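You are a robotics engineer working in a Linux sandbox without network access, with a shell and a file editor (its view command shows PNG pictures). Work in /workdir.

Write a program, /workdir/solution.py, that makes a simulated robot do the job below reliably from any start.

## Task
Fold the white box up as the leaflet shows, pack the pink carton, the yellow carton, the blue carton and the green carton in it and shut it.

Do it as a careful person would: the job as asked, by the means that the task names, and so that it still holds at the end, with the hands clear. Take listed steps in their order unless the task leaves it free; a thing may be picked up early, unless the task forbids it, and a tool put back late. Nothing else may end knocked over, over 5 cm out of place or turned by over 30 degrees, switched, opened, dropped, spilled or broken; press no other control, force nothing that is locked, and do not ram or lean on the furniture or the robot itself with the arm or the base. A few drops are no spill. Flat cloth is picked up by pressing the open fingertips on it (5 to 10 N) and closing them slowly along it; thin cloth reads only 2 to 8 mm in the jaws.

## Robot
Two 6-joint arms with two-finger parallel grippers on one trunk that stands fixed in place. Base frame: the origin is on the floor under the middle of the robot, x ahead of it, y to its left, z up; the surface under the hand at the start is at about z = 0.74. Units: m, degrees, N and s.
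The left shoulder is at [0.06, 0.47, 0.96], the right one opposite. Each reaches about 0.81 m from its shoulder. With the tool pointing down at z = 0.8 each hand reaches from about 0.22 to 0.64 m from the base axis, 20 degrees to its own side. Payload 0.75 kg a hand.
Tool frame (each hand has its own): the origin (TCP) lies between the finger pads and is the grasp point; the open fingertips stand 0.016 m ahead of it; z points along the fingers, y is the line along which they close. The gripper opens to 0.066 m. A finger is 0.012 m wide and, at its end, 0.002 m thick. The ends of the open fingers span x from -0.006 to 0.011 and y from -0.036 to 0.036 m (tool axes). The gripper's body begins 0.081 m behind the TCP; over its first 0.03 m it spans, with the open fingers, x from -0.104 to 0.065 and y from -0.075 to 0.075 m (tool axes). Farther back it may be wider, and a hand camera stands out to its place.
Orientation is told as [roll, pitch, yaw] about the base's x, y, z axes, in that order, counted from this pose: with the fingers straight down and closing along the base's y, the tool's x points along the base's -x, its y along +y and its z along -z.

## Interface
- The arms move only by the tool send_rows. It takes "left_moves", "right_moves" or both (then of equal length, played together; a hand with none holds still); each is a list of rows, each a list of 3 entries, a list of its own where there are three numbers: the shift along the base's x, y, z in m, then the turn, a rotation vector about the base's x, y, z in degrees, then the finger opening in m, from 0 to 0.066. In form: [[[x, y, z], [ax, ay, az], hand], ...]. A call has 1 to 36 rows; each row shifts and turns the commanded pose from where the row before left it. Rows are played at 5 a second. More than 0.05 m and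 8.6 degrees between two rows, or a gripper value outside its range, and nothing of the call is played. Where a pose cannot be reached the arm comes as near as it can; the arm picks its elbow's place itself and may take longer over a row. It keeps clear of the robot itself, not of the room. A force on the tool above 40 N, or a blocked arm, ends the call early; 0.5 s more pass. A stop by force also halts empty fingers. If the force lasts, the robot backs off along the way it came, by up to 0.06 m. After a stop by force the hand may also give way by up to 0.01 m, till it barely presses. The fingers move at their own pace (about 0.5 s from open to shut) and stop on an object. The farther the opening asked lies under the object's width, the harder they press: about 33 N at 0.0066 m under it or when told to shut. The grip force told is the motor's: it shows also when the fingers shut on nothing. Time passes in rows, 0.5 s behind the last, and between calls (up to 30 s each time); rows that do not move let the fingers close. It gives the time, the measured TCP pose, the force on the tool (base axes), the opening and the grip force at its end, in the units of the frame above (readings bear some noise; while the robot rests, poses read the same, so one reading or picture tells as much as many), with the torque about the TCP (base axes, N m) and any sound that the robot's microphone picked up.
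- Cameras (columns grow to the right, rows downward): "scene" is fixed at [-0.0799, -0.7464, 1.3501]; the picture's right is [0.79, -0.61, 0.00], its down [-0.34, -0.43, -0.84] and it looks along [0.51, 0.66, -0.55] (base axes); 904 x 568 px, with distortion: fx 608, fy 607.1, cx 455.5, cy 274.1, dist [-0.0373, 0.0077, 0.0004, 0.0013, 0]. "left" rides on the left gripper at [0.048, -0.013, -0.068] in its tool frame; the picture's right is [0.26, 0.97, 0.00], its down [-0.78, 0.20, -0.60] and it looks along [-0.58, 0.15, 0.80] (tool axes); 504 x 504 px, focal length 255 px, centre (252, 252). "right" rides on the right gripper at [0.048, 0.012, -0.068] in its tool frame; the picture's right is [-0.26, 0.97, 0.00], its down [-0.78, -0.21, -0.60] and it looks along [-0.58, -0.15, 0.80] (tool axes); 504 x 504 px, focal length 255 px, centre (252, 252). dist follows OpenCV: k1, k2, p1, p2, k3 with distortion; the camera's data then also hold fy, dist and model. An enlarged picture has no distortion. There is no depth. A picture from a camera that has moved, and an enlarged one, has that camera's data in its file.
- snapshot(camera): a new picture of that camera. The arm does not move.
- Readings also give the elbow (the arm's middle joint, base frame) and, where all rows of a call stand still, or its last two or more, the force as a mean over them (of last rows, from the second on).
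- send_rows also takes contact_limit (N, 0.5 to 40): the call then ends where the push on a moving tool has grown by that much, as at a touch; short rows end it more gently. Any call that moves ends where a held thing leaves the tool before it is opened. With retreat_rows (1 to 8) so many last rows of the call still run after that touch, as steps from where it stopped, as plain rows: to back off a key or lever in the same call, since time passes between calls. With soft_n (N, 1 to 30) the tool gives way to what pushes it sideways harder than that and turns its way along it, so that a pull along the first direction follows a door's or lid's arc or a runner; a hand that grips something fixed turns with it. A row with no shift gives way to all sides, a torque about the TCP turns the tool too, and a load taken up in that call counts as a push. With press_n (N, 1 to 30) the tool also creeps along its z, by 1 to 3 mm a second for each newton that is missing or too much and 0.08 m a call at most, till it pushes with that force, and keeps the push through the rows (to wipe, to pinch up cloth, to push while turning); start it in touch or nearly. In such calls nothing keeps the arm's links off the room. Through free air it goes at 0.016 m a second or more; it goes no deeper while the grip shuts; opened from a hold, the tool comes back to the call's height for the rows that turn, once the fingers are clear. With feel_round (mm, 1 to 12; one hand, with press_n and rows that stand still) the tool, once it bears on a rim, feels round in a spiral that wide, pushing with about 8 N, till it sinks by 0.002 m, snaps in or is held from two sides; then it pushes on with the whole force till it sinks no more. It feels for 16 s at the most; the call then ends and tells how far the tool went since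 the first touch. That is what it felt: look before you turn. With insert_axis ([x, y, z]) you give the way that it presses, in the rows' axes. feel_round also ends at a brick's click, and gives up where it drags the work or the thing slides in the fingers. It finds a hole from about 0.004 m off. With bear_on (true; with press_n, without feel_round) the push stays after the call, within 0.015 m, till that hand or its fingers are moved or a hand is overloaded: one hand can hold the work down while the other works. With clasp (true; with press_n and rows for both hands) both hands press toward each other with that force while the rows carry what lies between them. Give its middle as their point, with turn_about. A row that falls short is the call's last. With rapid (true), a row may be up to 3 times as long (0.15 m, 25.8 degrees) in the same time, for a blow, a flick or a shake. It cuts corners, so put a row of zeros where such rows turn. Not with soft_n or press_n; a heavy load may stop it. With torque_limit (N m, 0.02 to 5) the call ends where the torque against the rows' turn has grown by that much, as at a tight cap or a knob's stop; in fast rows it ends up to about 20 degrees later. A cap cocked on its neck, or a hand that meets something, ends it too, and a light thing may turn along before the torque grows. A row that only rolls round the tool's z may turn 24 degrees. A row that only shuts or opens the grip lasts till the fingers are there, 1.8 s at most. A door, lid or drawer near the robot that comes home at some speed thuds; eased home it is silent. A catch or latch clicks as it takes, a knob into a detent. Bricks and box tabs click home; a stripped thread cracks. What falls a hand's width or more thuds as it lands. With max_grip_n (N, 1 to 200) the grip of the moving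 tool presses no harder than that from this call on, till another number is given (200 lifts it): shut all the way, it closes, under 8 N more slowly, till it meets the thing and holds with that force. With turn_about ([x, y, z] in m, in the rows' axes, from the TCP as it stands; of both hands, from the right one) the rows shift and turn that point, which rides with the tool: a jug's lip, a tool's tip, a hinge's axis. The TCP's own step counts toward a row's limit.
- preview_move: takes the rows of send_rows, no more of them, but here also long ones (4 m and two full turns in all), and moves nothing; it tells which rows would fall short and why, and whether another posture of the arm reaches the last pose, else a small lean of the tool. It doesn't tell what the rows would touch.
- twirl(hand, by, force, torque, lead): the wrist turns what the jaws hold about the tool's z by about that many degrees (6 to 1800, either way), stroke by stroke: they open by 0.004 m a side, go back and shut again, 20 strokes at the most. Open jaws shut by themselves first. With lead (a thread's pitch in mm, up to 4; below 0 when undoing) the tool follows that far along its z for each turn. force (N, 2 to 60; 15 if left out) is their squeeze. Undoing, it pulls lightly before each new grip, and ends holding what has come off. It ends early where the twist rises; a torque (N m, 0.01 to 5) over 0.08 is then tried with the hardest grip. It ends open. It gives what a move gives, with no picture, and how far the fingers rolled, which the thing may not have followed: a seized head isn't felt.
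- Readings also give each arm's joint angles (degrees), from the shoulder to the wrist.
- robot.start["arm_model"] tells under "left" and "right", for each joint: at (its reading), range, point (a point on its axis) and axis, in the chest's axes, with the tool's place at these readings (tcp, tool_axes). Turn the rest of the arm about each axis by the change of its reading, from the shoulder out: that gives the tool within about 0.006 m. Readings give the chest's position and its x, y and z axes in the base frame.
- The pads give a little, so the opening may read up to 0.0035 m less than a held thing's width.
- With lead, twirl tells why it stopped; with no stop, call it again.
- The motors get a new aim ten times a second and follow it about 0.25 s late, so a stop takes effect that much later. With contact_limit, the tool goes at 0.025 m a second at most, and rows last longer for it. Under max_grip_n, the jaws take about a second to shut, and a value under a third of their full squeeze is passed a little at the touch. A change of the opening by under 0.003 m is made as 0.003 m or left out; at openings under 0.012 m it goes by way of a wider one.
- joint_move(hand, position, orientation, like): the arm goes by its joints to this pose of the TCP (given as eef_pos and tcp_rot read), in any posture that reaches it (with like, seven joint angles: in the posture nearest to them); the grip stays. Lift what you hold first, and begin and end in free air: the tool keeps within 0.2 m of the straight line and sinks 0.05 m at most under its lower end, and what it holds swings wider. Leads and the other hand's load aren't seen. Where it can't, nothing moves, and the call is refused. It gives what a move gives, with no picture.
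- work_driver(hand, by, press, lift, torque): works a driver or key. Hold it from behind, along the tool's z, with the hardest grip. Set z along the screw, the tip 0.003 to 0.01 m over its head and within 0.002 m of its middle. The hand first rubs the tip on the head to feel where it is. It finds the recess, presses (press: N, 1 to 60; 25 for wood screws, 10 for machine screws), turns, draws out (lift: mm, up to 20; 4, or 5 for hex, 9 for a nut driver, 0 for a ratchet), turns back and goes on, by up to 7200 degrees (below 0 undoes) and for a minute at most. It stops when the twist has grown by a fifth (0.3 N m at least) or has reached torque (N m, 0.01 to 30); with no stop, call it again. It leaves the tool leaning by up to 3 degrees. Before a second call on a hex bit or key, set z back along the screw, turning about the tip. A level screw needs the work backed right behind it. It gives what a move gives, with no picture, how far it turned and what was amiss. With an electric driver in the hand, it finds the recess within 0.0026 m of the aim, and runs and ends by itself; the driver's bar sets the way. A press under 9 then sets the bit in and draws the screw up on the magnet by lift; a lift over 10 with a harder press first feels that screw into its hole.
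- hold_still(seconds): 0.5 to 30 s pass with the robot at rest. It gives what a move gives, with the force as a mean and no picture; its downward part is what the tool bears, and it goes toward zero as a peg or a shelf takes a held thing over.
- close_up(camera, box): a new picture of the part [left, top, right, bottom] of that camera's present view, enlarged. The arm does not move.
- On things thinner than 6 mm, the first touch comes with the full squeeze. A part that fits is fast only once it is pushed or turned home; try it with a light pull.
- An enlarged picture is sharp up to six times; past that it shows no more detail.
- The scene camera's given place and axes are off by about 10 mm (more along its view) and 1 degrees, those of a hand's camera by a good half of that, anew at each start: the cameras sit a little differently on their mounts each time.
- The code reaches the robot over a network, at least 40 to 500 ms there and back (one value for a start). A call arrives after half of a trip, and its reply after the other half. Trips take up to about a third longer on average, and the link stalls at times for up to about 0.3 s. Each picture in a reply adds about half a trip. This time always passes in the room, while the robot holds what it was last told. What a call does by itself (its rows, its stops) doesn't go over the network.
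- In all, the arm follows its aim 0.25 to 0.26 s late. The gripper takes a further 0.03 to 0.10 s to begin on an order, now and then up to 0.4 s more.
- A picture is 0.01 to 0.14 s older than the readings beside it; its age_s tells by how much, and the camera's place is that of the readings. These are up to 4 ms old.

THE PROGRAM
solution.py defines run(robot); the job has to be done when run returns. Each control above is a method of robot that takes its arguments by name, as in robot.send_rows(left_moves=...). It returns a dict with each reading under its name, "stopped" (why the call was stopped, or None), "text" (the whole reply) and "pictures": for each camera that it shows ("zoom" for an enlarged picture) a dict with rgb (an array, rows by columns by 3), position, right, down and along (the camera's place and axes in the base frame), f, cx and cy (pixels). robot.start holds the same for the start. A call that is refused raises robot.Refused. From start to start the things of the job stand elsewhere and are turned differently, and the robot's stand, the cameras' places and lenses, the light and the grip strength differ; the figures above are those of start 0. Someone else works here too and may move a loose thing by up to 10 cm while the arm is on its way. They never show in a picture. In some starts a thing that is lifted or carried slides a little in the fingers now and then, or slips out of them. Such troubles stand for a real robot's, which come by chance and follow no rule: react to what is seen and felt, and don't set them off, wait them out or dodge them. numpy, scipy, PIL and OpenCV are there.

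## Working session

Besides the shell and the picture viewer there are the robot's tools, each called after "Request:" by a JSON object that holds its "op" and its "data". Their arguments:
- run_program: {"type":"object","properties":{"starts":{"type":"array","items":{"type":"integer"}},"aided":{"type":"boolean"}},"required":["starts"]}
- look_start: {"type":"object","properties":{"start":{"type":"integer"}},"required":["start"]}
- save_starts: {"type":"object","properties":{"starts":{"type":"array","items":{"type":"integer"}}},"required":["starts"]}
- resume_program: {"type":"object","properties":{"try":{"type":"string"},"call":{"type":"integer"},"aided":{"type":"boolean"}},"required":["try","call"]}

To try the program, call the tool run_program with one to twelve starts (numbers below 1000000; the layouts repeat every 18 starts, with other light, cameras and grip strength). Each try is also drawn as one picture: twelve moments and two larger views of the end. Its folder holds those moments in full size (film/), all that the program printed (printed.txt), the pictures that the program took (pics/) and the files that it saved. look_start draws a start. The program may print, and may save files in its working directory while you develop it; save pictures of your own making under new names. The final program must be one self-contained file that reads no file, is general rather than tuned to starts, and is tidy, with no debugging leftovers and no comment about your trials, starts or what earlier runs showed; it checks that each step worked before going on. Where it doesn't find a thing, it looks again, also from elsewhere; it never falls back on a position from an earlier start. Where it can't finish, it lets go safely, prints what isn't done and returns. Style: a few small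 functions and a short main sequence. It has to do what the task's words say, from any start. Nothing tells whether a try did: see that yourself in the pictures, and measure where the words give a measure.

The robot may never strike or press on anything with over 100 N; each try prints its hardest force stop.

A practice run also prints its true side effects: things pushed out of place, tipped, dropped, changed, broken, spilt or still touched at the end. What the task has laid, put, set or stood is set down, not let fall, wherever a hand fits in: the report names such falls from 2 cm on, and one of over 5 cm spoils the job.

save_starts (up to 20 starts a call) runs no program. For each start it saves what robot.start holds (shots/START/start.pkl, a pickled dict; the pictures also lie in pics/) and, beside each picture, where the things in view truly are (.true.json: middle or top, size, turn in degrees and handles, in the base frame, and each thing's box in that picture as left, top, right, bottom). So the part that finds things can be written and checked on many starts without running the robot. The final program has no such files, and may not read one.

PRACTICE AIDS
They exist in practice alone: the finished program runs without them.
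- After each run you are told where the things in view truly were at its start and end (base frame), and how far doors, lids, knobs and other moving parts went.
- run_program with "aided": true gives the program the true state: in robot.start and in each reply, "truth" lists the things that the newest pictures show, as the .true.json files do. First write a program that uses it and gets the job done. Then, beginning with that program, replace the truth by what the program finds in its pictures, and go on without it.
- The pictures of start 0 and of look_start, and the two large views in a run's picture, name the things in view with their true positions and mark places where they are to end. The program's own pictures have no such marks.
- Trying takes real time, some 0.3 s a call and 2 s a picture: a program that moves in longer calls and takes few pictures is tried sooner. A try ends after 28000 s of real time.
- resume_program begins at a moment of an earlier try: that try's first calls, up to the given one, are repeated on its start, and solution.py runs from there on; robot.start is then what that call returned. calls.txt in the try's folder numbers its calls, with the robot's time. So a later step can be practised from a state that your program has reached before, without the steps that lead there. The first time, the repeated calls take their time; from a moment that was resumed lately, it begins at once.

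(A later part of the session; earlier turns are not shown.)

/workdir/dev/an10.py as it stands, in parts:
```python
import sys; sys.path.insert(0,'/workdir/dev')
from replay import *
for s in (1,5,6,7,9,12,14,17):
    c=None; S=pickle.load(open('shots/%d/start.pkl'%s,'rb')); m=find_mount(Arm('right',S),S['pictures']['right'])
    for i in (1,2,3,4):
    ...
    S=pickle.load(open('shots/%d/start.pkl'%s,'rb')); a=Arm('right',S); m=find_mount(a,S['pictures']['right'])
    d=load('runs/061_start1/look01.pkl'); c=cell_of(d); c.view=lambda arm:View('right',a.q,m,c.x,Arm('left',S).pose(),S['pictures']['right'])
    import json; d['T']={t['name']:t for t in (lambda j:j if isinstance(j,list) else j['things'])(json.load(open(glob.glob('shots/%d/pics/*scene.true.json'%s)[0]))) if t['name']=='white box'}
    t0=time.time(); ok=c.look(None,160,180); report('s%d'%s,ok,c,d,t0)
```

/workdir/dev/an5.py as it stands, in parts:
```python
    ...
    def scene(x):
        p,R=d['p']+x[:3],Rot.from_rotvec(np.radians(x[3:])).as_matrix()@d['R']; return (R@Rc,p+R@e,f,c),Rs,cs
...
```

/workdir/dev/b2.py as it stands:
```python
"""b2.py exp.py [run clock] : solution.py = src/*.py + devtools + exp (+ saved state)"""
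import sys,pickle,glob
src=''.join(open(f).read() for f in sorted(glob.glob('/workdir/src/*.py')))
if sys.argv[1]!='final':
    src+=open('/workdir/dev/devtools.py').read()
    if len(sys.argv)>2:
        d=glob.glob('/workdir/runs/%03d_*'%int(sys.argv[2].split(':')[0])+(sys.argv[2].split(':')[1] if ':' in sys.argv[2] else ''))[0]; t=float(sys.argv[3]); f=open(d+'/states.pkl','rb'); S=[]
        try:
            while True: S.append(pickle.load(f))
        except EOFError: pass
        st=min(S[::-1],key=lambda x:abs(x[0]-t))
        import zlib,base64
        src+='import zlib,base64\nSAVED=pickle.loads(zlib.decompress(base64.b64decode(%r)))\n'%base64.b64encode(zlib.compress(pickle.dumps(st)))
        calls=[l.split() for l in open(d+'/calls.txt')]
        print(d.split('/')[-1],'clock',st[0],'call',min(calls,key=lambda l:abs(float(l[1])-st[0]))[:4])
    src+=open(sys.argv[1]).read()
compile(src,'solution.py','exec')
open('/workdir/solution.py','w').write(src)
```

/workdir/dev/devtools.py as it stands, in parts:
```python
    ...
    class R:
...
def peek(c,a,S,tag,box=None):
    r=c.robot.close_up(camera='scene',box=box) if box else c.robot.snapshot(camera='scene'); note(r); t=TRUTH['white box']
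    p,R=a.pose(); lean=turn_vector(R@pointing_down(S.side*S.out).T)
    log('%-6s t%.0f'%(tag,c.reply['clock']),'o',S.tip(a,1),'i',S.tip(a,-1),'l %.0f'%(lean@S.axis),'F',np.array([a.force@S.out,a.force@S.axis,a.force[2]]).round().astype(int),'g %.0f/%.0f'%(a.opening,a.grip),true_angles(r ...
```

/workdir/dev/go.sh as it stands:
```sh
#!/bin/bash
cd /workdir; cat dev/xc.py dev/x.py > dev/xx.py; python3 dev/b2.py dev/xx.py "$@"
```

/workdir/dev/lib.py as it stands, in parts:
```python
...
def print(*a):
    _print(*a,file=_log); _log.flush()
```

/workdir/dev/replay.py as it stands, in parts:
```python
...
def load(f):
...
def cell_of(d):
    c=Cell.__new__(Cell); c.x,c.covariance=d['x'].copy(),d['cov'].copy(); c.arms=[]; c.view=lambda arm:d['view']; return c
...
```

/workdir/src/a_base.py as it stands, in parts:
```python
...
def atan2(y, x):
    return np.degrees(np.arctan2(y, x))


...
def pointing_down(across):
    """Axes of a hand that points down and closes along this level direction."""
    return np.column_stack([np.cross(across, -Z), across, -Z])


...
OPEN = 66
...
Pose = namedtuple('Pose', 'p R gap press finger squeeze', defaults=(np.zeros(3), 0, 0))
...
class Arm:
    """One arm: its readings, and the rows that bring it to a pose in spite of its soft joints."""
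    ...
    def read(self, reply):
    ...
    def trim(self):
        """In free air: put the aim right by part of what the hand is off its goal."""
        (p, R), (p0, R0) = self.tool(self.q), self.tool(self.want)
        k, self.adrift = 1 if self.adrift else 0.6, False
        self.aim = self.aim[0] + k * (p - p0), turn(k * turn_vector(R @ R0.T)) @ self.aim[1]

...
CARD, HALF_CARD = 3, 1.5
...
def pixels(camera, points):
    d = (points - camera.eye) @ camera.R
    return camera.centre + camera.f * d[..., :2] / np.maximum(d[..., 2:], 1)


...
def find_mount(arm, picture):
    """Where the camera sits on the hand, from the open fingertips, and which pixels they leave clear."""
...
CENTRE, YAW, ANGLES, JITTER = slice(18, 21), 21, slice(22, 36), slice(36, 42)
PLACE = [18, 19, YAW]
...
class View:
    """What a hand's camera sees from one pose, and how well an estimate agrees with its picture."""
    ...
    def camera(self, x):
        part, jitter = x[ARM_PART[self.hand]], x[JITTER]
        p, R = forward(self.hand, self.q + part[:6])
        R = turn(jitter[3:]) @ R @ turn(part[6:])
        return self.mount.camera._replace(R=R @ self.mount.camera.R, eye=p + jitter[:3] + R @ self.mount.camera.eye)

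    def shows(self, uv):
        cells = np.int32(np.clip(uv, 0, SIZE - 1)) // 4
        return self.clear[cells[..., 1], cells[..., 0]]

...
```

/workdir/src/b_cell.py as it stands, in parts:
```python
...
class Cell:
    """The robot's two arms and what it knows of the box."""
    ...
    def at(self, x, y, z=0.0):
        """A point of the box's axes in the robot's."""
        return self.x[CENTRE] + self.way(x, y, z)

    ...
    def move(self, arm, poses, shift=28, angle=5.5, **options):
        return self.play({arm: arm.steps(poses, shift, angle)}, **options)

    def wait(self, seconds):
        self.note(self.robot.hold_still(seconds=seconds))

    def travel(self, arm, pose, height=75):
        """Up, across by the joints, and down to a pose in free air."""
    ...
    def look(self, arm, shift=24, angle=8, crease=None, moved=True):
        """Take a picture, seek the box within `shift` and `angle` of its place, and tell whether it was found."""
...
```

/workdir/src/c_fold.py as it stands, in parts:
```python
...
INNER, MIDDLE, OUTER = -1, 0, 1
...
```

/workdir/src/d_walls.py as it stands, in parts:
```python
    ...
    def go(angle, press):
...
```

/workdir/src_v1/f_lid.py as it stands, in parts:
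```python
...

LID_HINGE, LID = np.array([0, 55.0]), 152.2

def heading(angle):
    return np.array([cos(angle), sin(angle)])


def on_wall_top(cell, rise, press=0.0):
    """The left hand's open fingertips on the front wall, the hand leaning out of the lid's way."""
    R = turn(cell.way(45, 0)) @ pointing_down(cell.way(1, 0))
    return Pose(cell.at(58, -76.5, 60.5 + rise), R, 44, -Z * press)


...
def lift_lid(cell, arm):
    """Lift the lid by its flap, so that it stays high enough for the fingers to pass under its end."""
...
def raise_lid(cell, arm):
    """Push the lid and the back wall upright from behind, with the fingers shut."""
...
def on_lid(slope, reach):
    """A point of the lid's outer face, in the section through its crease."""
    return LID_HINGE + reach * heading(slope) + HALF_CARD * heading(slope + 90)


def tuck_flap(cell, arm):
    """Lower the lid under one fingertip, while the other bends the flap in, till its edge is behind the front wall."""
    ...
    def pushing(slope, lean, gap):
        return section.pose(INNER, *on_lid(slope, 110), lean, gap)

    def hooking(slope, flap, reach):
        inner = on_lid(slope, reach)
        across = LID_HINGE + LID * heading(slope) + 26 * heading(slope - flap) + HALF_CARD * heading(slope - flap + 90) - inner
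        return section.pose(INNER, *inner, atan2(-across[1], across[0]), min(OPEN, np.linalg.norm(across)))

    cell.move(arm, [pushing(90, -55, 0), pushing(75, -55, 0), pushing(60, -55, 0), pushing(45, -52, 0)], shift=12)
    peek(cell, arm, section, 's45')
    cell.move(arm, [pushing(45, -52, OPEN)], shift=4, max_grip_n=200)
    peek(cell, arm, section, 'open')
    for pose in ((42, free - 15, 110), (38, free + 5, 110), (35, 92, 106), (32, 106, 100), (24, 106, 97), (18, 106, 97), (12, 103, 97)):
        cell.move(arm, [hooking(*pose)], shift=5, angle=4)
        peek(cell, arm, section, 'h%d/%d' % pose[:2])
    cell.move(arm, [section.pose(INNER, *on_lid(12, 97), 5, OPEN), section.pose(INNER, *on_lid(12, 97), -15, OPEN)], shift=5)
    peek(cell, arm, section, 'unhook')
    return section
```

View /workdir/pics/s.png

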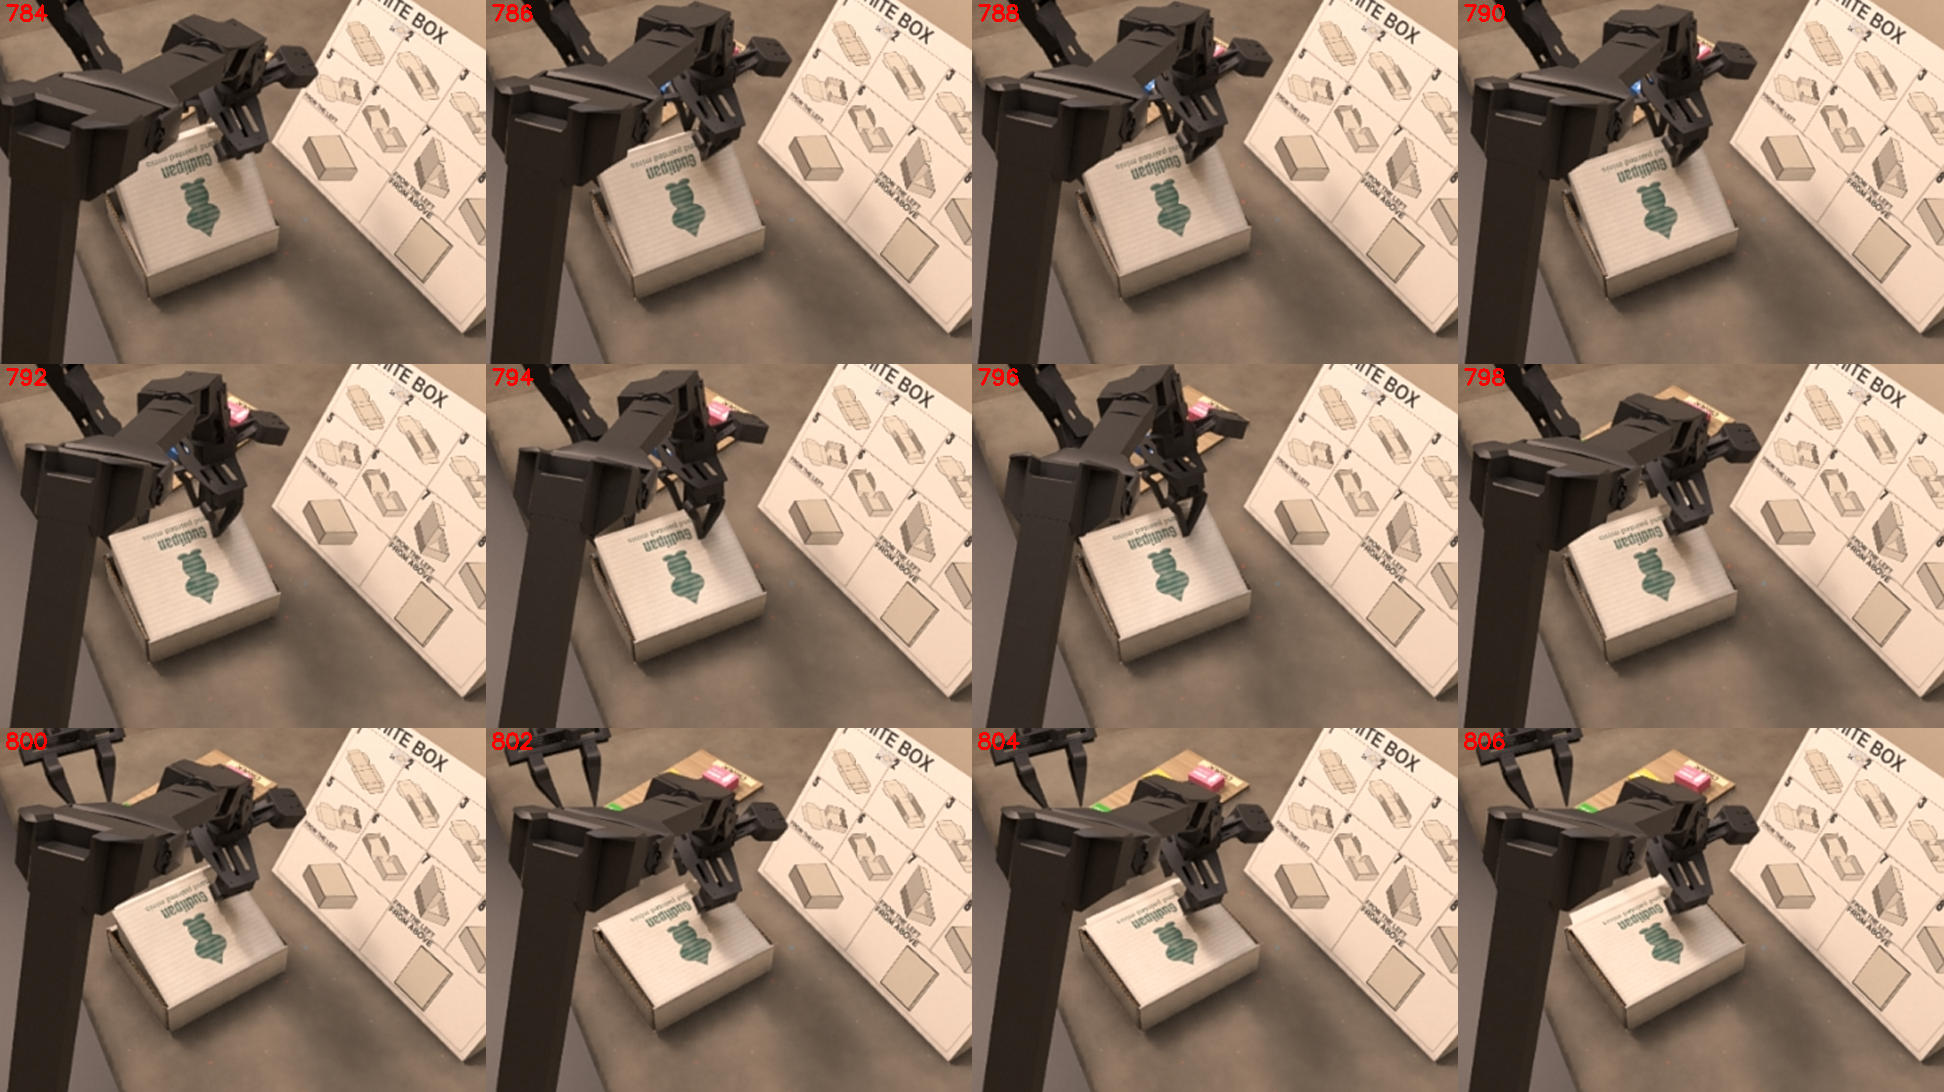

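```bash
cd /workdir && python3 - <<'E'
s=open('src/f_lid.py').read()
i=s.index("    def hooking(slope, flap, reach):")
s=s[:i]+'''    def hooking(slope, flap, reach):
        inner = on_lid(slope, reach)
        outer = LID_HINGE + LID * heading(slope) + 29 * heading(slope - flap) + HALF_CARD * heading(slope - flap + 90)
        x, z = outer - inner
        return section.pose(INNER, *inner, atan2(-z, x), min(OPEN, np.hypot(x, z)))

    cell.move(arm, [pushing(90, -55, 0), pushing(75, -55, 0), pushing(60, -55, 0), pushing(45, -52, 0)], shift=12)
    cell.move(arm, [pushing(45, -52, OPEN)], shift=4, max_grip_n=200)
    cell.move(arm, [hooking(*pose) for pose in ((42, free - 15, 110), (38, free + 5, 110), (34, 100, 104), (30, 112, 98))],
              shift=5, angle=4)
    peek(cell, arm, section, 'hooked')
    cell.move(cell.left, [on_wall_top(cell, 0), on_wall_top(cell, 8), on_wall_top(cell, 0)._replace(p=cell.at(58, -200, 150))])
    peek(cell, arm, section, 'left off')
    for pose in ((24, 116, 95), (19, 116, 95), (15, 114, 95), (12, 110, 95)):
        cell.move(arm, [hooking(*pose)], shift=5, angle=4)
        peek(cell, arm, section, 'h%d/%d' % pose[:2])
    cell.move(arm, [section.pose(INNER, *on_lid(11, 95), 5, OPEN), section.pose(INNER, *on_lid(10, 95), -15, OPEN)], shift=5)
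    peek(cell, arm, section, 'unhook')
    return section
'''
open('src/f_lid.py','w').write(s)
E
cat > dev/x.py <<'E'
def close(c):
    a=c.right; l=c.left; B=[330,150,630,370]
    lift_lid(c,a); raise_lid(c,a); S=tuck_flap(c,a)
    for s in (6,2,-1):
        c.move(a,[S.pose(INNER,*on_lid(s,95),-15,OPEN)],shift=5); peek(c,a,S,'s%d'%s)
    c.wait(3)
    c.move(a,[S.pose(INNER,95,z,-15,OPEN) for z in (65,130)],shift=10); c.travel(a,Pose(c.at(100,150,220),pointing_down(X),OPEN),height=200); peek(c,a,S,'off',B)
    for t in (5,20): c.wait(t); peek(c,a,S,'later')
def run(robot):
    c=Cell(robot); close(c)
E
dev/go.sh 72 1164; grep -n " 116[3-5]\." runs/072_start15/calls.txt
```

```text
072_start15 clock 1164.3 call ['695', '1164.3', 's', 'send_rows']
695:695 1164.3 s send_rows
696:696 1164.5 s snapshot
```

Request:
{"op": "resume_program", "data": {"try": "072_start15", "call": 696, "aided": true}}

```text
start 15: the program ran to its end; ended at 1258 s after 42 calls; force stops 1, the hardest at 40 N; side effects: none; picture: runs/073_start15/film.png
truly, at the start (base frame, m): white box middle [0.394, -0.181, 0.741], turned -177.0 degrees; pink carton middle [0.581, 0.222, 0.76], turned 115.0 degrees; white box inside top [0.394, -0.183, 0.743], turned -177.0 degrees; yellow carton middle [0.499, 0.244, 0.76], turned 105.0 degrees; blue carton middle [0.454, 0.173, 0.76], turned 108.0 degrees; green carton middle [0.372, 0.195, 0.76], turned 118.0 degrees; order board middle [0.486, 0.212, 0.744], turned 111.0 degrees; white box inner wall middle [0.385, -0.014, 0.741], turned to -0.0 degrees (shut 90.0, open 0.0); white box right front ear middle [0.266, -0.08, 0.741], turned to -0.0 degrees (shut 90.0, open 0.0); white box wall top middle [0.387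, -0.043, 0.741], turned to -0.0 degrees (shut 90.0, open 0.0); white box front wall middle [0.388, -0.073, 0.741], turned to -0.0 degrees (shut 90.0, open 0.0); white box right side middle [0.271, -0.187, 0.741], turned to 0.0 degrees (shut 90.0, open 0.0); white box right back ear middle [0.277, -0.294, 0.741], turned to 0.0 degrees (shut 90.0, open 0.0); white box left front ear middle [0.511, -0.067, 0.741], turned to -0.0 degrees (shut 90.0, open 0.0); white box back wall middle [0.399, -0.289, 0.741], turned to -0.0 degrees (shut 90.0, open 0.0); white box left side middle [0.517, -0.175, 0.741], turned to 0.0 degrees (shut 90.0, open 0.0)
truly, at the end (base frame, m): white box middle [0.361, -0.084, 0.741], turned -171.0 degrees; pink carton middle [0.581, 0.222, 0.76], turned 115.0 degrees; yellow carton middle [0.499, 0.244, 0.76], turned 105.0 degrees; blue carton middle [0.454, 0.173, 0.76], turned 108.0 degrees; green carton middle [0.372, 0.195, 0.76], turned 118.0 degrees; white box wall top middle [0.348, -0.006, 0.795], turned to 87.6 degrees (shut 90.0, open 0.0); white box lid flap middle [0.378, -0.186, 0.938], turned to 79.4 degrees (shut 90.0, open 0.0); white box right lid wing middle [0.288, -0.199, 0.861], turned to 93.5 degrees (shut 90.0, open 0.0); white box front wall middle [0.347, -0.003, 0.768], turned to 89.5 degrees (shut 90.0, open 0.0); white box inner wall middle [0.349, -0.01, 0.769], turned to 91.6 degrees (shut 90.0, open 0.0); white box lid middle [0.381, -0.204, 0.857], turned to 40.1 degrees (shut 90.0, open 0.0); white box right side middle [0.265, -0.1, 0.768], turned to 89.1 degrees (shut 90.0, open 0.0); white box right back ear middle [0.307, -0.173, 0.768], turned to 87.5 degrees (shut 90.0, open 0.0); white box left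 side middle [0.456, -0.068, 0.768], turned to 89.0 degrees (shut 90.0, open 0.0); white box left lid wing middle [0.466, -0.169, 0.861], turned to 97.6 degrees (shut 90.0, open 0.0); order board middle [0.486, 0.212, 0.744], turned 111.0 degrees
truly, parts that move: white box inner wall turns from 90 (shut) to 0 (open) degrees: -0 at the start, -0 to 95.1 on the way, 91.6 at the end; white box right front ear turns from 90 (shut) to 0 (open) degrees: -0 at the start, -0 to -0 on the way, -0 at the end; white box wall top turns from 90 (shut) to 0 (open) degrees: -0 at the start, -0 to 88.3 on the way, 87.6 at the end; white box front wall turns from 90 (shut) to 0 (open) degrees: -0 at the start, -0 to 90.5 on the way, 89.5 at the end; white box right side turns from 90 (shut) to 0 (open) degrees: 0 at the start, 0 to 89.1 on the way, 89.1 at the end; white box right back ear turns from 90 (shut) to 0 (open) degrees: 0 at the start, 0 to 150.9 on the way, 87.5 at the end; white box left front ear turns from 90 (shut) to 0 (open) degrees: -0 at the start, -0 to 90 on the way, 89.6 at the end; white box back wall turns from 90 (shut) to 0 (open) degrees: -0 at the start, -0.4 to 90.5 on the way, 72.1 at the end
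```

```bash
cd /workdir && python3 dev/lg.py | head -30
```

```text
073_start15
lifted t1177 o [115.7 177.9] i [114. 176.3] l -43 F [3 -3 0] g 2/11 fw=90 iw=95 llw=98 ls=89 l=14 lf=80 rbe=87 rlw=94 rs=89 wt=84 [349 -120 743] -179.0
let go t1183 o [202.5 131.] i [166.5 125.8] l -8 F [-1 0 -2] g 36/0 l=-1 [349 -121 742] -179.0
hooked t1207 o [143.1 105.7] i [89.8 107.9] l 2 F [-1 1 3] g 53/1 bw=86 lbe=89 l=65 lf=94 [349 -121 741] -179.0
left off t1209 o [143.1 105.1] i [89.8 107.5] l 3 F [-2 3 2] g 53/0 [349 -121 741] -179.0
h24/116 t1210 o [143.6 90.] i [90.6 96.7] l 7 F [-2 3 0] g 53/0 bw=87 l=71 lf=92 [349 -126 741] -179.0
h19/116 t1212 o [145.7 76.8] i [93.5 88.] l 12 F [-3 3 1] g 53/0 bw=88 l=75 [349 -128 741] -179.0
h15/114 t1213 o [148.6 72.8] i [96.5 87.6] l 16 F [-5 5 9] g 54/2 bw=90 l=73 [349 -127 741] -179.0
h12/110 t1215 o [152.1 68.4] i [96.8 87.3] l 19 F [-7 6 12] g 58/4 [349 -127 741] -179.0
unhook t1217 o [162.4 106.3] i [99.1 88.1] l -16 F [-2 1 12] g 66/0 [351 -125 741] -179.0
s6 t1218 o [162.5 106.7] i [99.3 88.] l -17 F [-12 9 28] g 66/0 [351 -125 741] -179.0
s2 t1220 o [166. 107.3] i [103.1 87.7] l -17 F [-10 8 32] g 66/0 [354 -121 741] -179.0
s-1 t1220 o [168. 107.8] i [105.6 87.9] l -18 F [-10 9 36] g 66/0 [355 -118 741] -179.0
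off t1231 o [-61. 260.9] i [-59.7 257.2] l -0 F [1 -2 1] g 66/0 iw=92 l=40 lf=79 wt=88 [361 -84 741] -171.0
later t1237 o [-61.6 260.8] i [-60.1 257.2] l -0 F [1 0 0] g 66/0 [361 -84 741] -171.0
later t1258 o [-62.3 260.9] i [-61. 257.2] l -0 F [0 0 0] g 66/0 [361 -84 741] -171.0
```

```bash
cd /workdir && python3 - <<'E'
s=open('src/f_lid.py').read()
i=s.index("    cell.move(arm, [pushing(45, -52, OPEN)], shift=4, max_grip_n=200)")
s=s[:i]+'''    cell.move(arm, [pushing(45, -52, OPEN)], shift=4, max_grip_n=200)
    cell.move(arm, [hooking(*pose) for pose in ((42, free - 15, 110), (38, free + 5, 110))], shift=5, angle=4)
    for pose in ((34, 100, 104), (29, 112, 98), (24, 116, 95), (19, 118, 95), (15, 116, 95), (12, 112, 95)):
        arm.trim()
        cell.move(arm, [hooking(*pose)], shift=5, angle=4)
        peek(cell, arm, section, 'h%d/%d' % pose[:2])
    cell.move(arm, [section.pose(INNER, *on_lid(11, 95), 5, OPEN), section.pose(INNER, *on_lid(10, 95), -15, OPEN)], shift=5)
    peek(cell, arm, section, 'unhook')
    return section
'''
s=s.replace("LID_HINGE, LID = np.array([0, 55.0]), 152.2","LID_HINGE, LID = np.array([-3, 55.0]), 152.2")
s=s.replace("cell.at(58, -76.5, 60.5 + rise)","cell.at(58, -77.5, 60.5 + rise)")
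open('src/f_lid.py','w').write(s)
E
cat > dev/x.py <<'E'
def close(c):
    a=c.right; l=c.left; B=[330,150,630,370]
    lift_lid(c,a); raise_lid(c,a); S=tuck_flap(c,a)
    for s in (6,2,-1):
        c.move(a,[S.pose(INNER,*on_lid(s,100),-15,OPEN)],shift=5); peek(c,a,S,'s%d'%s)
    c.move(l,[on_wall_top(c,0),on_wall_top(c,8),on_wall_top(c,0)._replace(p=c.at(58,-200,150))]); peek(c,a,S,'left off')
    c.wait(3)
    c.move(a,[S.pose(INNER,95,z,-15,OPEN) for z in (65,130)],shift=10); c.travel(a,Pose(c.at(100,150,220),pointing_down(X),OPEN),height=200); peek(c,a,S,'off',B)
    for t in (5,20): c.wait(t); peek(c,a,S,'later')
def run(robot):
    c=Cell(robot); close(c)
E
dev/go.sh 72 1164
```

```text
072_start15 clock 1164.3 call ['695', '1164.3', 's', 'send_rows']
```

Request:
{"op": "resume_program", "data": {"try": "072_start15", "call": 696, "aided": true}}

```text
start 15: the program ran to its end; ended at 1259 s after 45 calls; force stops 0; side effects: none; picture: runs/074_start15/film.png
truly, at the start (base frame, m): white box middle [0.394, -0.181, 0.741], turned -177.0 degrees; pink carton middle [0.581, 0.222, 0.76], turned 115.0 degrees; white box inside top [0.394, -0.183, 0.743], turned -177.0 degrees; yellow carton middle [0.499, 0.244, 0.76], turned 105.0 degrees; blue carton middle [0.454, 0.173, 0.76], turned 108.0 degrees; green carton middle [0.372, 0.195, 0.76], turned 118.0 degrees; order board middle [0.486, 0.212, 0.744], turned 111.0 degrees; white box inner wall middle [0.385, -0.014, 0.741], turned to -0.0 degrees (shut 90.0, open 0.0); white box right front ear middle [0.266, -0.08, 0.741], turned to -0.0 degrees (shut 90.0, open 0.0); white box wall top middle [0.387, -0.043, 0.741], turned to -0.0 degrees (shut 90.0, open 0.0);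 white box front wall middle [0.388, -0.073, 0.741], turned to -0.0 degrees (shut 90.0, open 0.0); white box right side middle [0.271, -0.187, 0.741], turned to 0.0 degrees (shut 90.0, open 0.0); white box right back ear middle [0.277, -0.294, 0.741], turned to 0.0 degrees (shut 90.0, open 0.0); white box left front ear middle [0.511, -0.067, 0.741], turned to -0.0 degrees (shut 90.0, open 0.0); white box back wall middle [0.399, -0.289, 0.741], turned to -0.0 degrees (shut 90.0, open 0.0); white box left side middle [0.517, -0.175, 0.741], turned to 0.0 degrees (shut 90.0, open 0.0)
truly, at the end (base frame, m): white box middle [0.348, -0.121, 0.742], turned -179.0 degrees; pink carton middle [0.581, 0.222, 0.76], turned 115.0 degrees; white box inside top [0.348, -0.123, 0.743], turned -179.0 degrees; yellow carton middle [0.499, 0.244, 0.76], turned 105.0 degrees; blue carton middle [0.454, 0.173, 0.76], turned 108.0 degrees; white box wall top middle [0.347, -0.043, 0.795], turned to 84.1 degrees (shut 90.0, open 0.0); white box front wall middle [0.347, -0.04, 0.768], turned to 89.5 degrees (shut 90.0, open 0.0); white box inner wall middle [0.347, -0.047, 0.769], turned to 95.1 degrees (shut 90.0, open 0.0); white box right back ear middle [0.282, -0.201, 0.768], turned to 89.6 degrees (shut 90.0, open 0.0); white box back wall middle [0.35, -0.203, 0.768], turned to 89.7 degrees (shut 90.0, open 0.0); white box lid middle [0.348, -0.127, 0.791], turned to 92.7 degrees (shut 90.0, open 0.0); white box right side middle [0.252, -0.123, 0.768], turned to 89.5 degrees (shut 90.0, open 0.0); white box right lid wing middle [0.257, -0.126, 0.771], turned to 92.8 degrees (shut 90.0, open 0.0); order board middle [0.486, 0.212, 0.744], turned 111.0 degrees; white box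 left lid wing middle [0.438, -0.123, 0.771], turned to 96.6 degrees (shut 90.0, open 0.0); white box left side middle [0.445, -0.12, 0.768], turned to 89.5 degrees (shut 90.0, open 0.0)
truly, parts that move: white box inner wall turns from 90 (shut) to 0 (open) degrees: -0 at the start, -0 to 95.1 on the way, 95.1 at the end; white box right front ear turns from 90 (shut) to 0 (open) degrees: -0 at the start, -0 to -0 on the way, -0 at the end; white box wall top turns from 90 (shut) to 0 (open) degrees: -0 at the start, -0 to 84.2 on the way, 84.1 at the end; white box front wall turns from 90 (shut) to 0 (open) degrees: -0 at the start, -0 to 90.5 on the way, 89.5 at the end; white box right side turns from 90 (shut) to 0 (open) degrees: 0 at the start, 0 to 89.5 on the way, 89.5 at the end; white box right back ear turns from 90 (shut) to 0 (open) degrees: 0 at the start, 0 to 89.6 on the way, 89.6 at the end; white box left front ear turns from 90 (shut) to 0 (open) degrees: -0 at the start, -0 to -0 on the way, -0 at the end; white box back wall turns from 90 (shut) to 0 (open) degrees: -0 at the start, -0 to 89.8 on the way, 89.7 at the end
```

```bash
cd /workdir && python3 dev/lg.py | head -30
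```

```text
074_start15
lifted t1177 o [115.5 178.3] i [113.8 176.7] l -43 F [4 -2 0] g 2/11 bw=39 fw=90 iw=95 lbe=86 llw=98 ls=89 l=14 lf=80 rbe=87 rlw=94 rs=89 wt=84 [349 -120 743] -179.0
let go t1183 o [203.1 131.5] i [167.2 126.2] l -8 F [0 0 -2] g 36/0 l=-1 lf=79 [349 -121 742] -179.0
h34/100 t1207 o [138.5 116.2] i [85.1 116.3] l 0 F [-1 3 1] g 53/0 bw=89 lbe=90 l=56 lf=101 rbe=90 [349 -121 741] -179.0
h29/112 t1208 o [138.6 101.6] i [84.9 104.9] l 4 F [-1 2 4] g 54/1 bw=84 l=67 lf=104 [349 -121 741] -179.0
h24/116 t1209 o [139.4 88.7] i [86. 95.6] l 7 F [-1 2 2] g 54/1 l=71 lf=111 [349 -121 741] -179.0
h19/118 t1211 o [140. 74.8] i [87.5 86.6] l 13 F [-1 2 2] g 54/0 bw=86 l=75 lf=116 [349 -121 741] -179.0
h15/116 t1212 o [140.9 65.9] i [89.3 81.2] l 17 F [-2 2 2] g 54/1 l=78 [349 -121 741] -179.0
h12/112 t1214 o [142.5 58.6] i [88.8 77.3] l 19 F [0 2 2] g 57/1 l=80 lf=113 [349 -121 741] -179.0
unhook t1216 o [146.6 86.5] i [82.6 70.9] l -14 F [3 -2 0] g 66/0 bw=87 l=83 lf=93 [349 -121 741] -179.0
s6 t1217 o [152.8 82.5] i [88.9 66.4] l -14 F [-3 2 2] g 66/0 bw=89 l=84 lf=94 [349 -121 741] -179.0
s2 t1218 o [153.6 74.4] i [89.7 58.1] l -14 F [0 -2 2] g 66/0 l=89 lf=91 [349 -121 741] -179.0
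s-1 t1220 o [153.8 70.1] i [89.9 53.8] l -14 F [-1 -1 2] g 66/0 l=92 lf=88 [349 -121 741] -179.0
left off t1222 o [153.9 68.7] i [90. 52.4] l -14 F [0 -1 6] g 66/0 llw=97 [349 -121 741] -179.0
off t1233 o [-74.7 215.4] i [-73.2 216.4] l 0 F [1 -2 0] g 66/0 [348 -121 742] -179.0
later t1238 o [-75.6 215.2] i [-74.1 216.2] l 0 F [2 -3 0] g 66/0 [348 -121 742] -179.0
later t1259 o [-76.7 215.4] i [-75.2 216.4] l 0 F [0 0 0] g 66/0 [348 -121 742] -179.0
```

```bash
cd /workdir
cat > dev/an13.py <<'E'
import sys; sys.path.insert(0,'/workdir/dev')
from replay import *
import json
G=np.stack(np.meshgrid(np.arange(760,40,-2.),np.arange(420,-800,-2.),indexing='ij'),-1)
ims=[]
for s in map(int,sys.argv[1:]):
    S=pickle.load(open('shots/%d/start.pkl'%s,'rb')); A={h:Arm(h,S) for h in ('left','right')}
    d=load('runs/061_start1/look01.pkl'); c=cell_of(d)
    j=json.load(open(glob.glob('shots/%d/pics/*scene.true.json'%s)[0])); t=[t for t in (j if isinstance(j,list) else j['things']) if t['name']=='white box'][0]
    c.x[18:20]=np.array(t['centre'][:2])*1e3; c.x[YAW]=t['yaw']; c.covariance[PLACE,PLACE]=.3
    V={}
    for h,o in (('right','left'),('left','right')):
        m=find_mount(A[h],S['pictures'][h]); V[h]=View(h,A[h].q,m,c.x,A[o].pose(),S['pictures'][h]); c.view=lambda arm:V[h]
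        ok=c.look(None,40,10,moved=False); print(s,h,ok,round(c.share,2),end='; ')
    out=np.zeros((*G.shape[:2],3),np.uint8)
    for h in ('left','right'):
        cam=V[h].camera(c.x); P=np.insert(G,2,740,-1); uv=np.float32(pixels(cam,P)); ok=V[h].shows(uv)&((P-cam.eye)@cam.R[:,2]>20)
        if h=='right': ok&=(G[...,1]<30)|(out.sum(-1)==0)
        out[ok]=cv2.remap(V[h].rgb[...,::-1].copy(),uv[...,0],uv[...,1],1)[ok]
    for x in range(100,800,100): cv2.line(out,(0,(760-x)//2),(999,(760-x)//2),(0,255,255) if x==500 else (90,90,0),1)
    for y in range(-700,500,100): cv2.line(out,((420-y)//2,0),((420-y)//2,999),(0,255,255) if y==0 else (90,90,0),1)
    cv2.putText(out,str(s),(5,25),0,.9,(0,0,255),2); ims.append(out)
cv2.imwrite('pics/s.png',np.vstack([np.hstack(ims[i:i+3]) for i in range(0,len(ims),3)]))
E
python3 dev/an13.py 7 9 10 14 11 1 2 12 5
```

```text
7 right True 0.94; 7 left True 0.81; 9 right True 0.94; 9 left False 0.0; 10 right True 0.93; 10 left False 0.0; 14 right True 0.94; 14 left True 0.85; 11 right True 0.95; 11 left True 0.83; 1 right True 0.93; 1 left True 0.87; 2 right True 0.95; 2 left True 0.81; 12 right True 0.96; 12 left True 0.89; 5 right True 0.96; 5 left False 0.0; 
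```

View /workdir/pics/s.png

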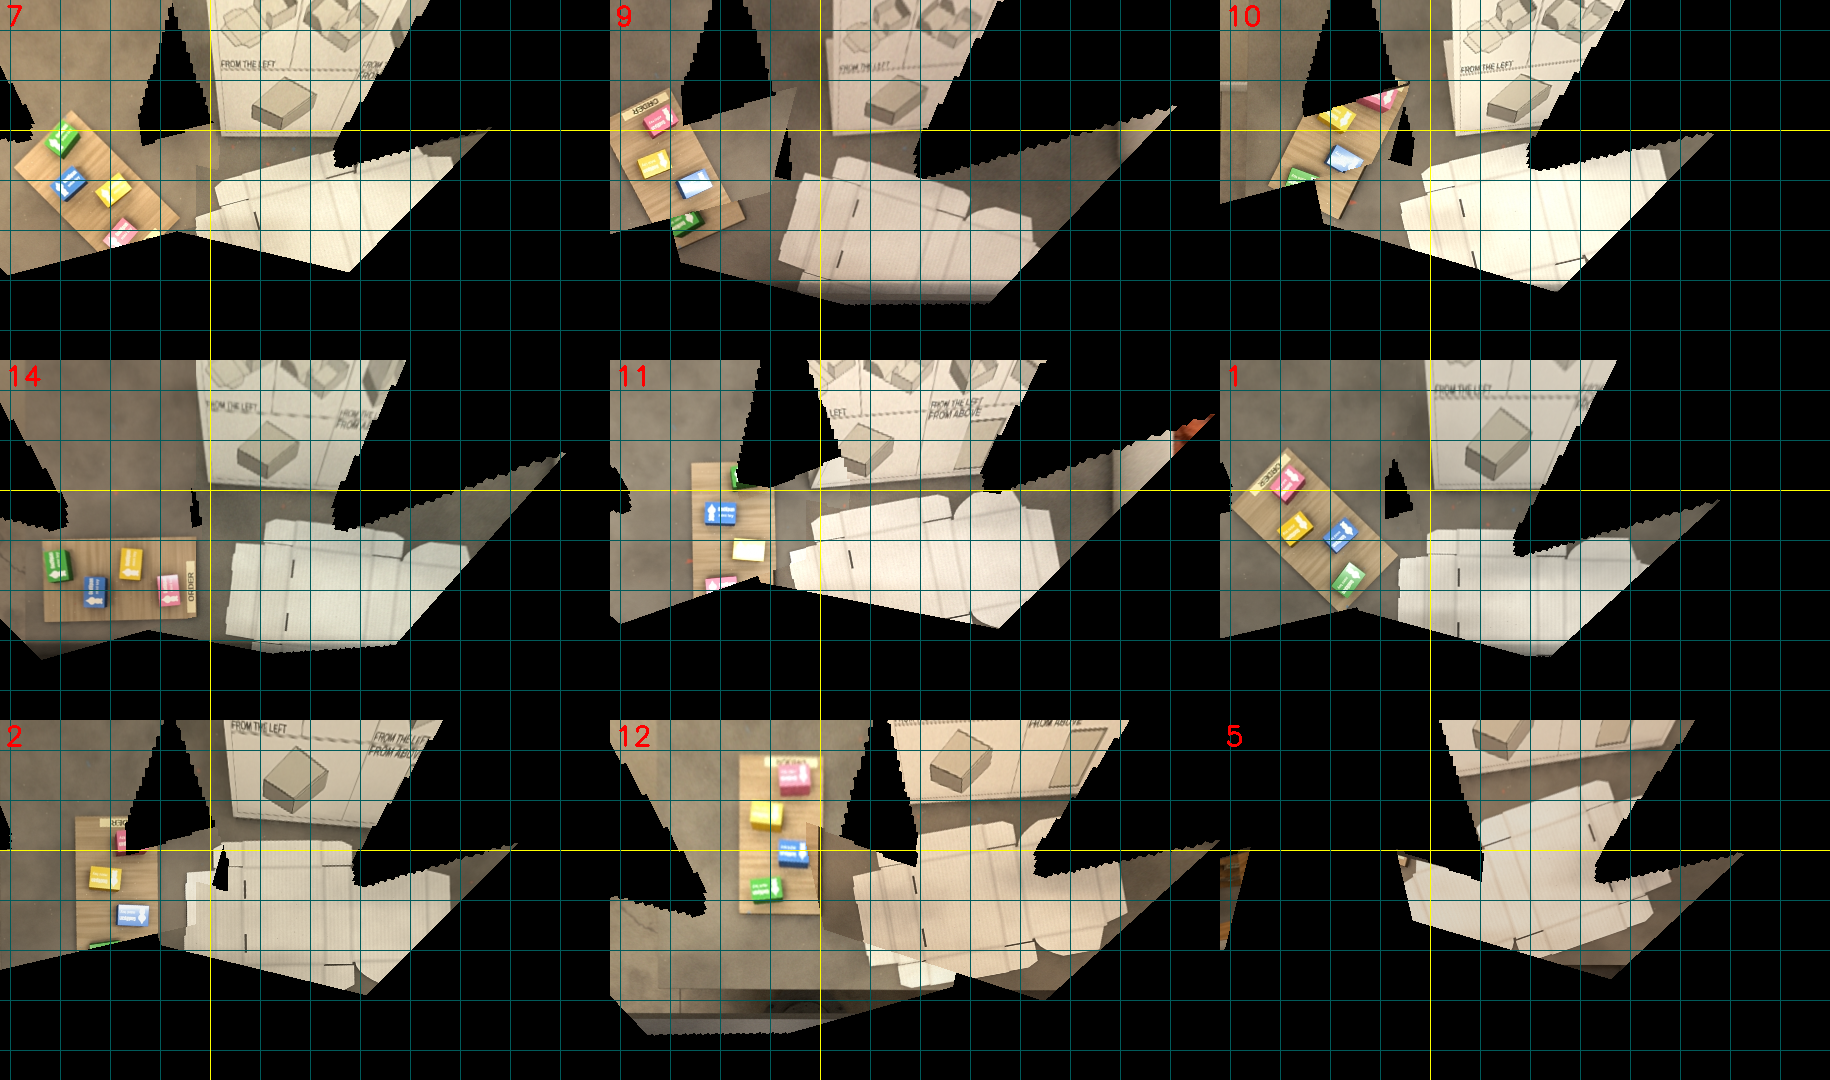

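```bash
cd /workdir && python3 dev/lg.py 058 | head -40; tail -n 22 runs/058_start15/solution.py | cut -c1-260; python3 dev/lg.py 059 | head -12; tail -n 14 runs/059_start15/solution.py | cut -c1-260;  python3 dev/lg.py 051 | head -30
```

```text
058_start15
p t673 o [14.1 7.4] i [-15.9 6.9] l -1 F [-2 0 0] g 30/0 fw=90 iw=90 lbe=68 ls=89 rbe=72 rfe=90 rs=89 wt=78 [292 -101 742] -180.0
right [-6.7 57.7] [-0.6 0.5 25.8]
g3 t676 o [7.5 7.9] i [-12.4 7.7] l -1 F [-3 -1 0] g 20/3 [294 -99 742] -178.0
right [-6.2 57.6] [0.7 1.9 26.6]
g5 t678 o [7.6 7.9] i [-12.3 7.7] l -1 F [-3 -1 0] g 20/3 wt=79 [294 -99 742] -178.0
right [-6.2 57.6] [-0.2 0.7 26.1]
g7 t681 o [7.2 7.9] i [-11.9 7.7] l -1 F [-3 0 0] g 19/8 [294 -99 742] -178.0
right [-6.1 57.6] [-0.2 1.6 26.5]
g9 t683 o [7.3 7.9] i [-11.8 7.7] l -1 F [-2 -1 0] g 19/7 [294 -99 742] -178.0
right [-6.2 57.6] [-0.1 2. 25.2]
g12 t686 o [7.2 7.9] i [-11.5 7.7] l -1 F [-2 0 0] g 19/10 [294 -99 742] -178.0
right [-6.2 57.4] [0.3 1.4 25.5]
g18 t688 o [7.1 7.9] i [-11.2 7.7] l -1 F [-2 -1 0] g 18/15 iw=91 [294 -99 742] -178.0
right [-6.1 57.5] [-0.1 1.7 27.]
g28 t691 o [5.4 7.5] i [-5.9 7.3] l -1 F [2 1 0] g 11/16 iw=109 wt=71 [293 -101 742] -179.0
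right [-6.2 58.4] [-0.5 -2.5 29.5]
home t691 o [5.4 7.5] i [-5.9 7.3] l -1 F [2 1 0] g 11/16 lfe=90 [293 -101 742] -179.0
SOUND ['click, click']
open t692 o [9. 10.2] i [-11.2 9.9] l -1 F [2 1 -1] g 20/0 iw=97 wt=83 [293 -101 742] -179.0
rup t694 o [9. 10.3] i [-11.2 10.] l -1 F [1 1 1] g 20/0 [292 -106 742] -179.0

    log(c.x[:9],np.sqrt(np.diag(c.covariance))[:22],c.mounts['right'].misfit)
def between(S,o,i,press=0,squeeze=0):
    d=np.array(o)-i
    return S.pose(INNER,*i,atan2(-d[1],d[0]),np.linalg.norm(d),press,0,squeeze)
def on_front(f,h): return np.array([h*cos(f)+1.5*sin(f),h*sin(f)+1.5-1.5*cos(f)])
def chain(f,w,i,reach,off=1.5):
    ways=np.array([[cos(a),sin(a)] for a in (f,f+w,f+w+i,f+w+i-90)])
    return np.array([0,1.5])+np.array([53.5,6.5,reach,off])@ways
def cal_left(c):
    l=c.left
    for i,(p,w,tilt) in enumerate((((0,-230,170),(1,0),0),((0,-170,90),(0,1),0),((-30,-200,110),(-1,0),25),((20,-190,110),(1,0),25))):
        c.travel(l,Pose(c.at(*p),turn(c.way(1,0)*tilt)@pointing_down(c.way(*w)),OPEN)); c.look(l,30 if i==0 else 0)
def run(robot):
    c=Cell(robot); a=c.right; l=c.left; B=[330,190,600,360]
    S=Section(c,l,(-52,-81.5),(0,-1),1); SR=Section(c,a,(0,-81.5),(0,-1))
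    c.move(a,[a.goal()._replace(p=a.goal().p+c.way(0,1.5),press=-Z*50)]*2); peek(c,l,S,'p',B); log('   right',SR.tip(a,MIDDLE),a.force)
    for grip in (3,5,7,9,12,18,28):
        c.move(l,[l.goal()._replace(gap=0)],max_grip_n=grip); c.wait(0.5)
        peek(c,l,S,'g%d'%grip); log('   right',SR.tip(a,MIDDLE),a.force)
    peek(c,l,S,'home',B)
    c.move(l,[l.goal()._replace(gap=20)]*3); peek(c,l,S,'open')
    c.move(a,[a.goal()._replace(p=a.goal().p+Z*40,press=np.zeros(3))]); peek(c,l,S,'rup',B)
059_start15
look1 r t701 ok 147/164 [288 -104 738 181] e [-2.6 0.9] 1 fw=90/90 iw=97/97 lbe=71/68 lfe=90/? ls=87/89 rbe=74/72 rfe=90/? rs=88/89 wt=83/82
p15 t705 o [-8.6 57.4] i [-8.6 57.4] l -4 F [-1 2 15] g 0/22 [291 -105 742] -179.0
p28 t706 o [-8.7 57.4] i [-8.7 57.4] l -5 F [0 1 21] g 0/22 [291 -105 742] -179.0
p38 t708 o [-9.4 56.9] i [-9.4 56.9] l -5 F [2 0 26] g 0/22 iw=96 wt=84 [291 -105 742] -179.0
p46 t709 o [-9.8 56.4] i [-9.8 56.4] l -5 F [2 1 27] g 0/22 fw=90 iw=91 wt=89 [291 -105 742] -179.0
up t710 o [-8. 89.9] i [-8. 89.9] l -5 F [0 0 -2] g 0/22 fw=90 [289 -112 742] -179.0
look2 r t720 FAIL 46/90 [287 -104 739 181] e [-1.6 7.7] 1 
press t722 o [48.4 -0.2] i [-16.6 2.9] l 2.7 F [0 2 21] g 65.1/0 0.0
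sw153/20 t733 o [-10.7 8.6] i [-15.1 4.2] l -44.4 F [3 1 9] g 6.2/0 0.2
sw149/30 t734 o [-10.1 9.4] i [-15.5 3.8] l -45.5 F [8 1 17] g 7.8/0 0.2
look3 r t743 ok 151/194 [286 -112 738 182] e [-2.5 0.9] 0 llw=4/0
    c.travel(l,Pose(np.array([330,230,950.]),pointing_down(Y),OPEN))
    for n,v in (('wall top',83),('inner wall',97),('front wall',90)): c.expect(n,v,1)
    c.inspect(a,(0,0))
    R=leaning_back(c,6)
    c.travel(a,Pose(c.at(30,-77,70),R,0)); c.move(a,[Pose(c.at(30,-77,60),R,0)],shift=5)
    for p in (15,28,38,46):
        c.move(a,[Pose(c.at(30,-76,56),R,0,-Z*p)]*2); peek(c,a,SR,'p%d'%p)
        if a.force[2]>28: break
    c.move(a,[Pose(c.at(30,-76,90),R,0)]); peek(c,a,SR,'up')
    fold_flap(c,a,'left lid wing',96,104)
    fold_flap(c,a,'lid flap',97,105)
    drag(c,a,(360,-90),180,(0,30))
    fold_flap(c,a,'right lid wing',96,104)
    drag(c,a,(310,-50),180,(0,30))
051_start15
look1 r t562 ok 185/210 [291 -104 738 180] e [-2.5 2.] 1 iw=63/60 lbe=69/69 lfe=83/82 ls=81/82 rbe=72/72 rfe=82/80 rs=79/80
look2 l t575 ok 30/32 [301 -102 738 178] e [7.4 3.6] -1 
REACH left 17 of 48 d477 [-59. 30.8 87.5 -0. 61.6 -237.9]
look3 l t587 ok 52/73 [298 -101 738 177] e [4.9 4.1] -2 
look4 l t591 ok 192/239 [297 -103 738 179] e [3.7 2.5] -1 iw=60/60 lfe=80/82
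REACH left 2 of 34 d374 [-52.4 14.6 115.2 -28.5 33.5 240.2]
look5 l t599 ok 91/128 [296 -102 738 179] e [2.8 3.6] -0 
look6 l t611 ok 42/56 [295 -100 738 179] e [1.3 4.5] -0 iw=63/60
lift t619 o [38.6 82.6] i [36.3 82.6] l -0 F [1 2 -6] g 2/12 fw=50 iw=40 [294 -105 742] -180.0
open t624 o [63.7 12.9] i [8.1 48.3] l 33 F [0 0 0] g 66/0 fw=22 iw=59 [294 -105 741] -180.0
f87 t627 o [5.7 42.8] i [-40.7 89.5] l 45 F [5 0 1] g 66/0 fw=86 lfe=89 ls=80 rfe=88 rs=79 [294 -105 741] -180.0
r67 t628 o [3.9 44.2] i [-34.5 80.1] l 43 F [3 1 2] g 53/1 fw=87 iw=64 wt=1 [294 -105 741] -180.0
r93 t630 o [5. 45.3] i [-38.1 63.5] l 23 F [4 1 1] g 47/0 fw=86 iw=85 wt=5 [294 -105 741] -180.0
r115 t632 o [1.3 49.1] i [-38.1 55.1] l 9 F [1 2 4] g 40/4 fw=89 iw=94 rfe=92 [294 -105 741] -180.0
r137 t634 o [-0.6 50.3] i [-32.6 51.] l 1 F [4 3 11] g 32/10 fw=91 iw=103 lfe=91 rfe=93 rs=81 wt=3 [294 -105 741] -180.0
r160 t636 o [-0.9 50.1] i [-26.4 46.6] l -8 F [6 4 16] g 26/22 iw=109 ls=82 rfe=91 wt=9 [294 -105 741] -180.0
r175 t638 o [-0.7 50.2] i [-21.3 48.1] l -6 F [5 2 15] g 21/26 iw=112 rs=82 [294 -105 741] -180.0
sq t644 o [-0.7 50.3] i [-15.1 50.7] l 1 F [12 7 18] g 14/28 iw=119 ls=83 wt=5 [294 -105 741] -180.0
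dn t645 o [-0.8 50.3] i [-14.8 50.7] l 2 F [10 5 23] g 14/28 lfe=90 rs=83 [294 -105 741] -180.0
open t648 o [0.2 36.1] i [-29.8 36.8] l 1 F [3 1 7] g 30/1 rfe=90 wt=10 [294 -105 741] -180.0
```

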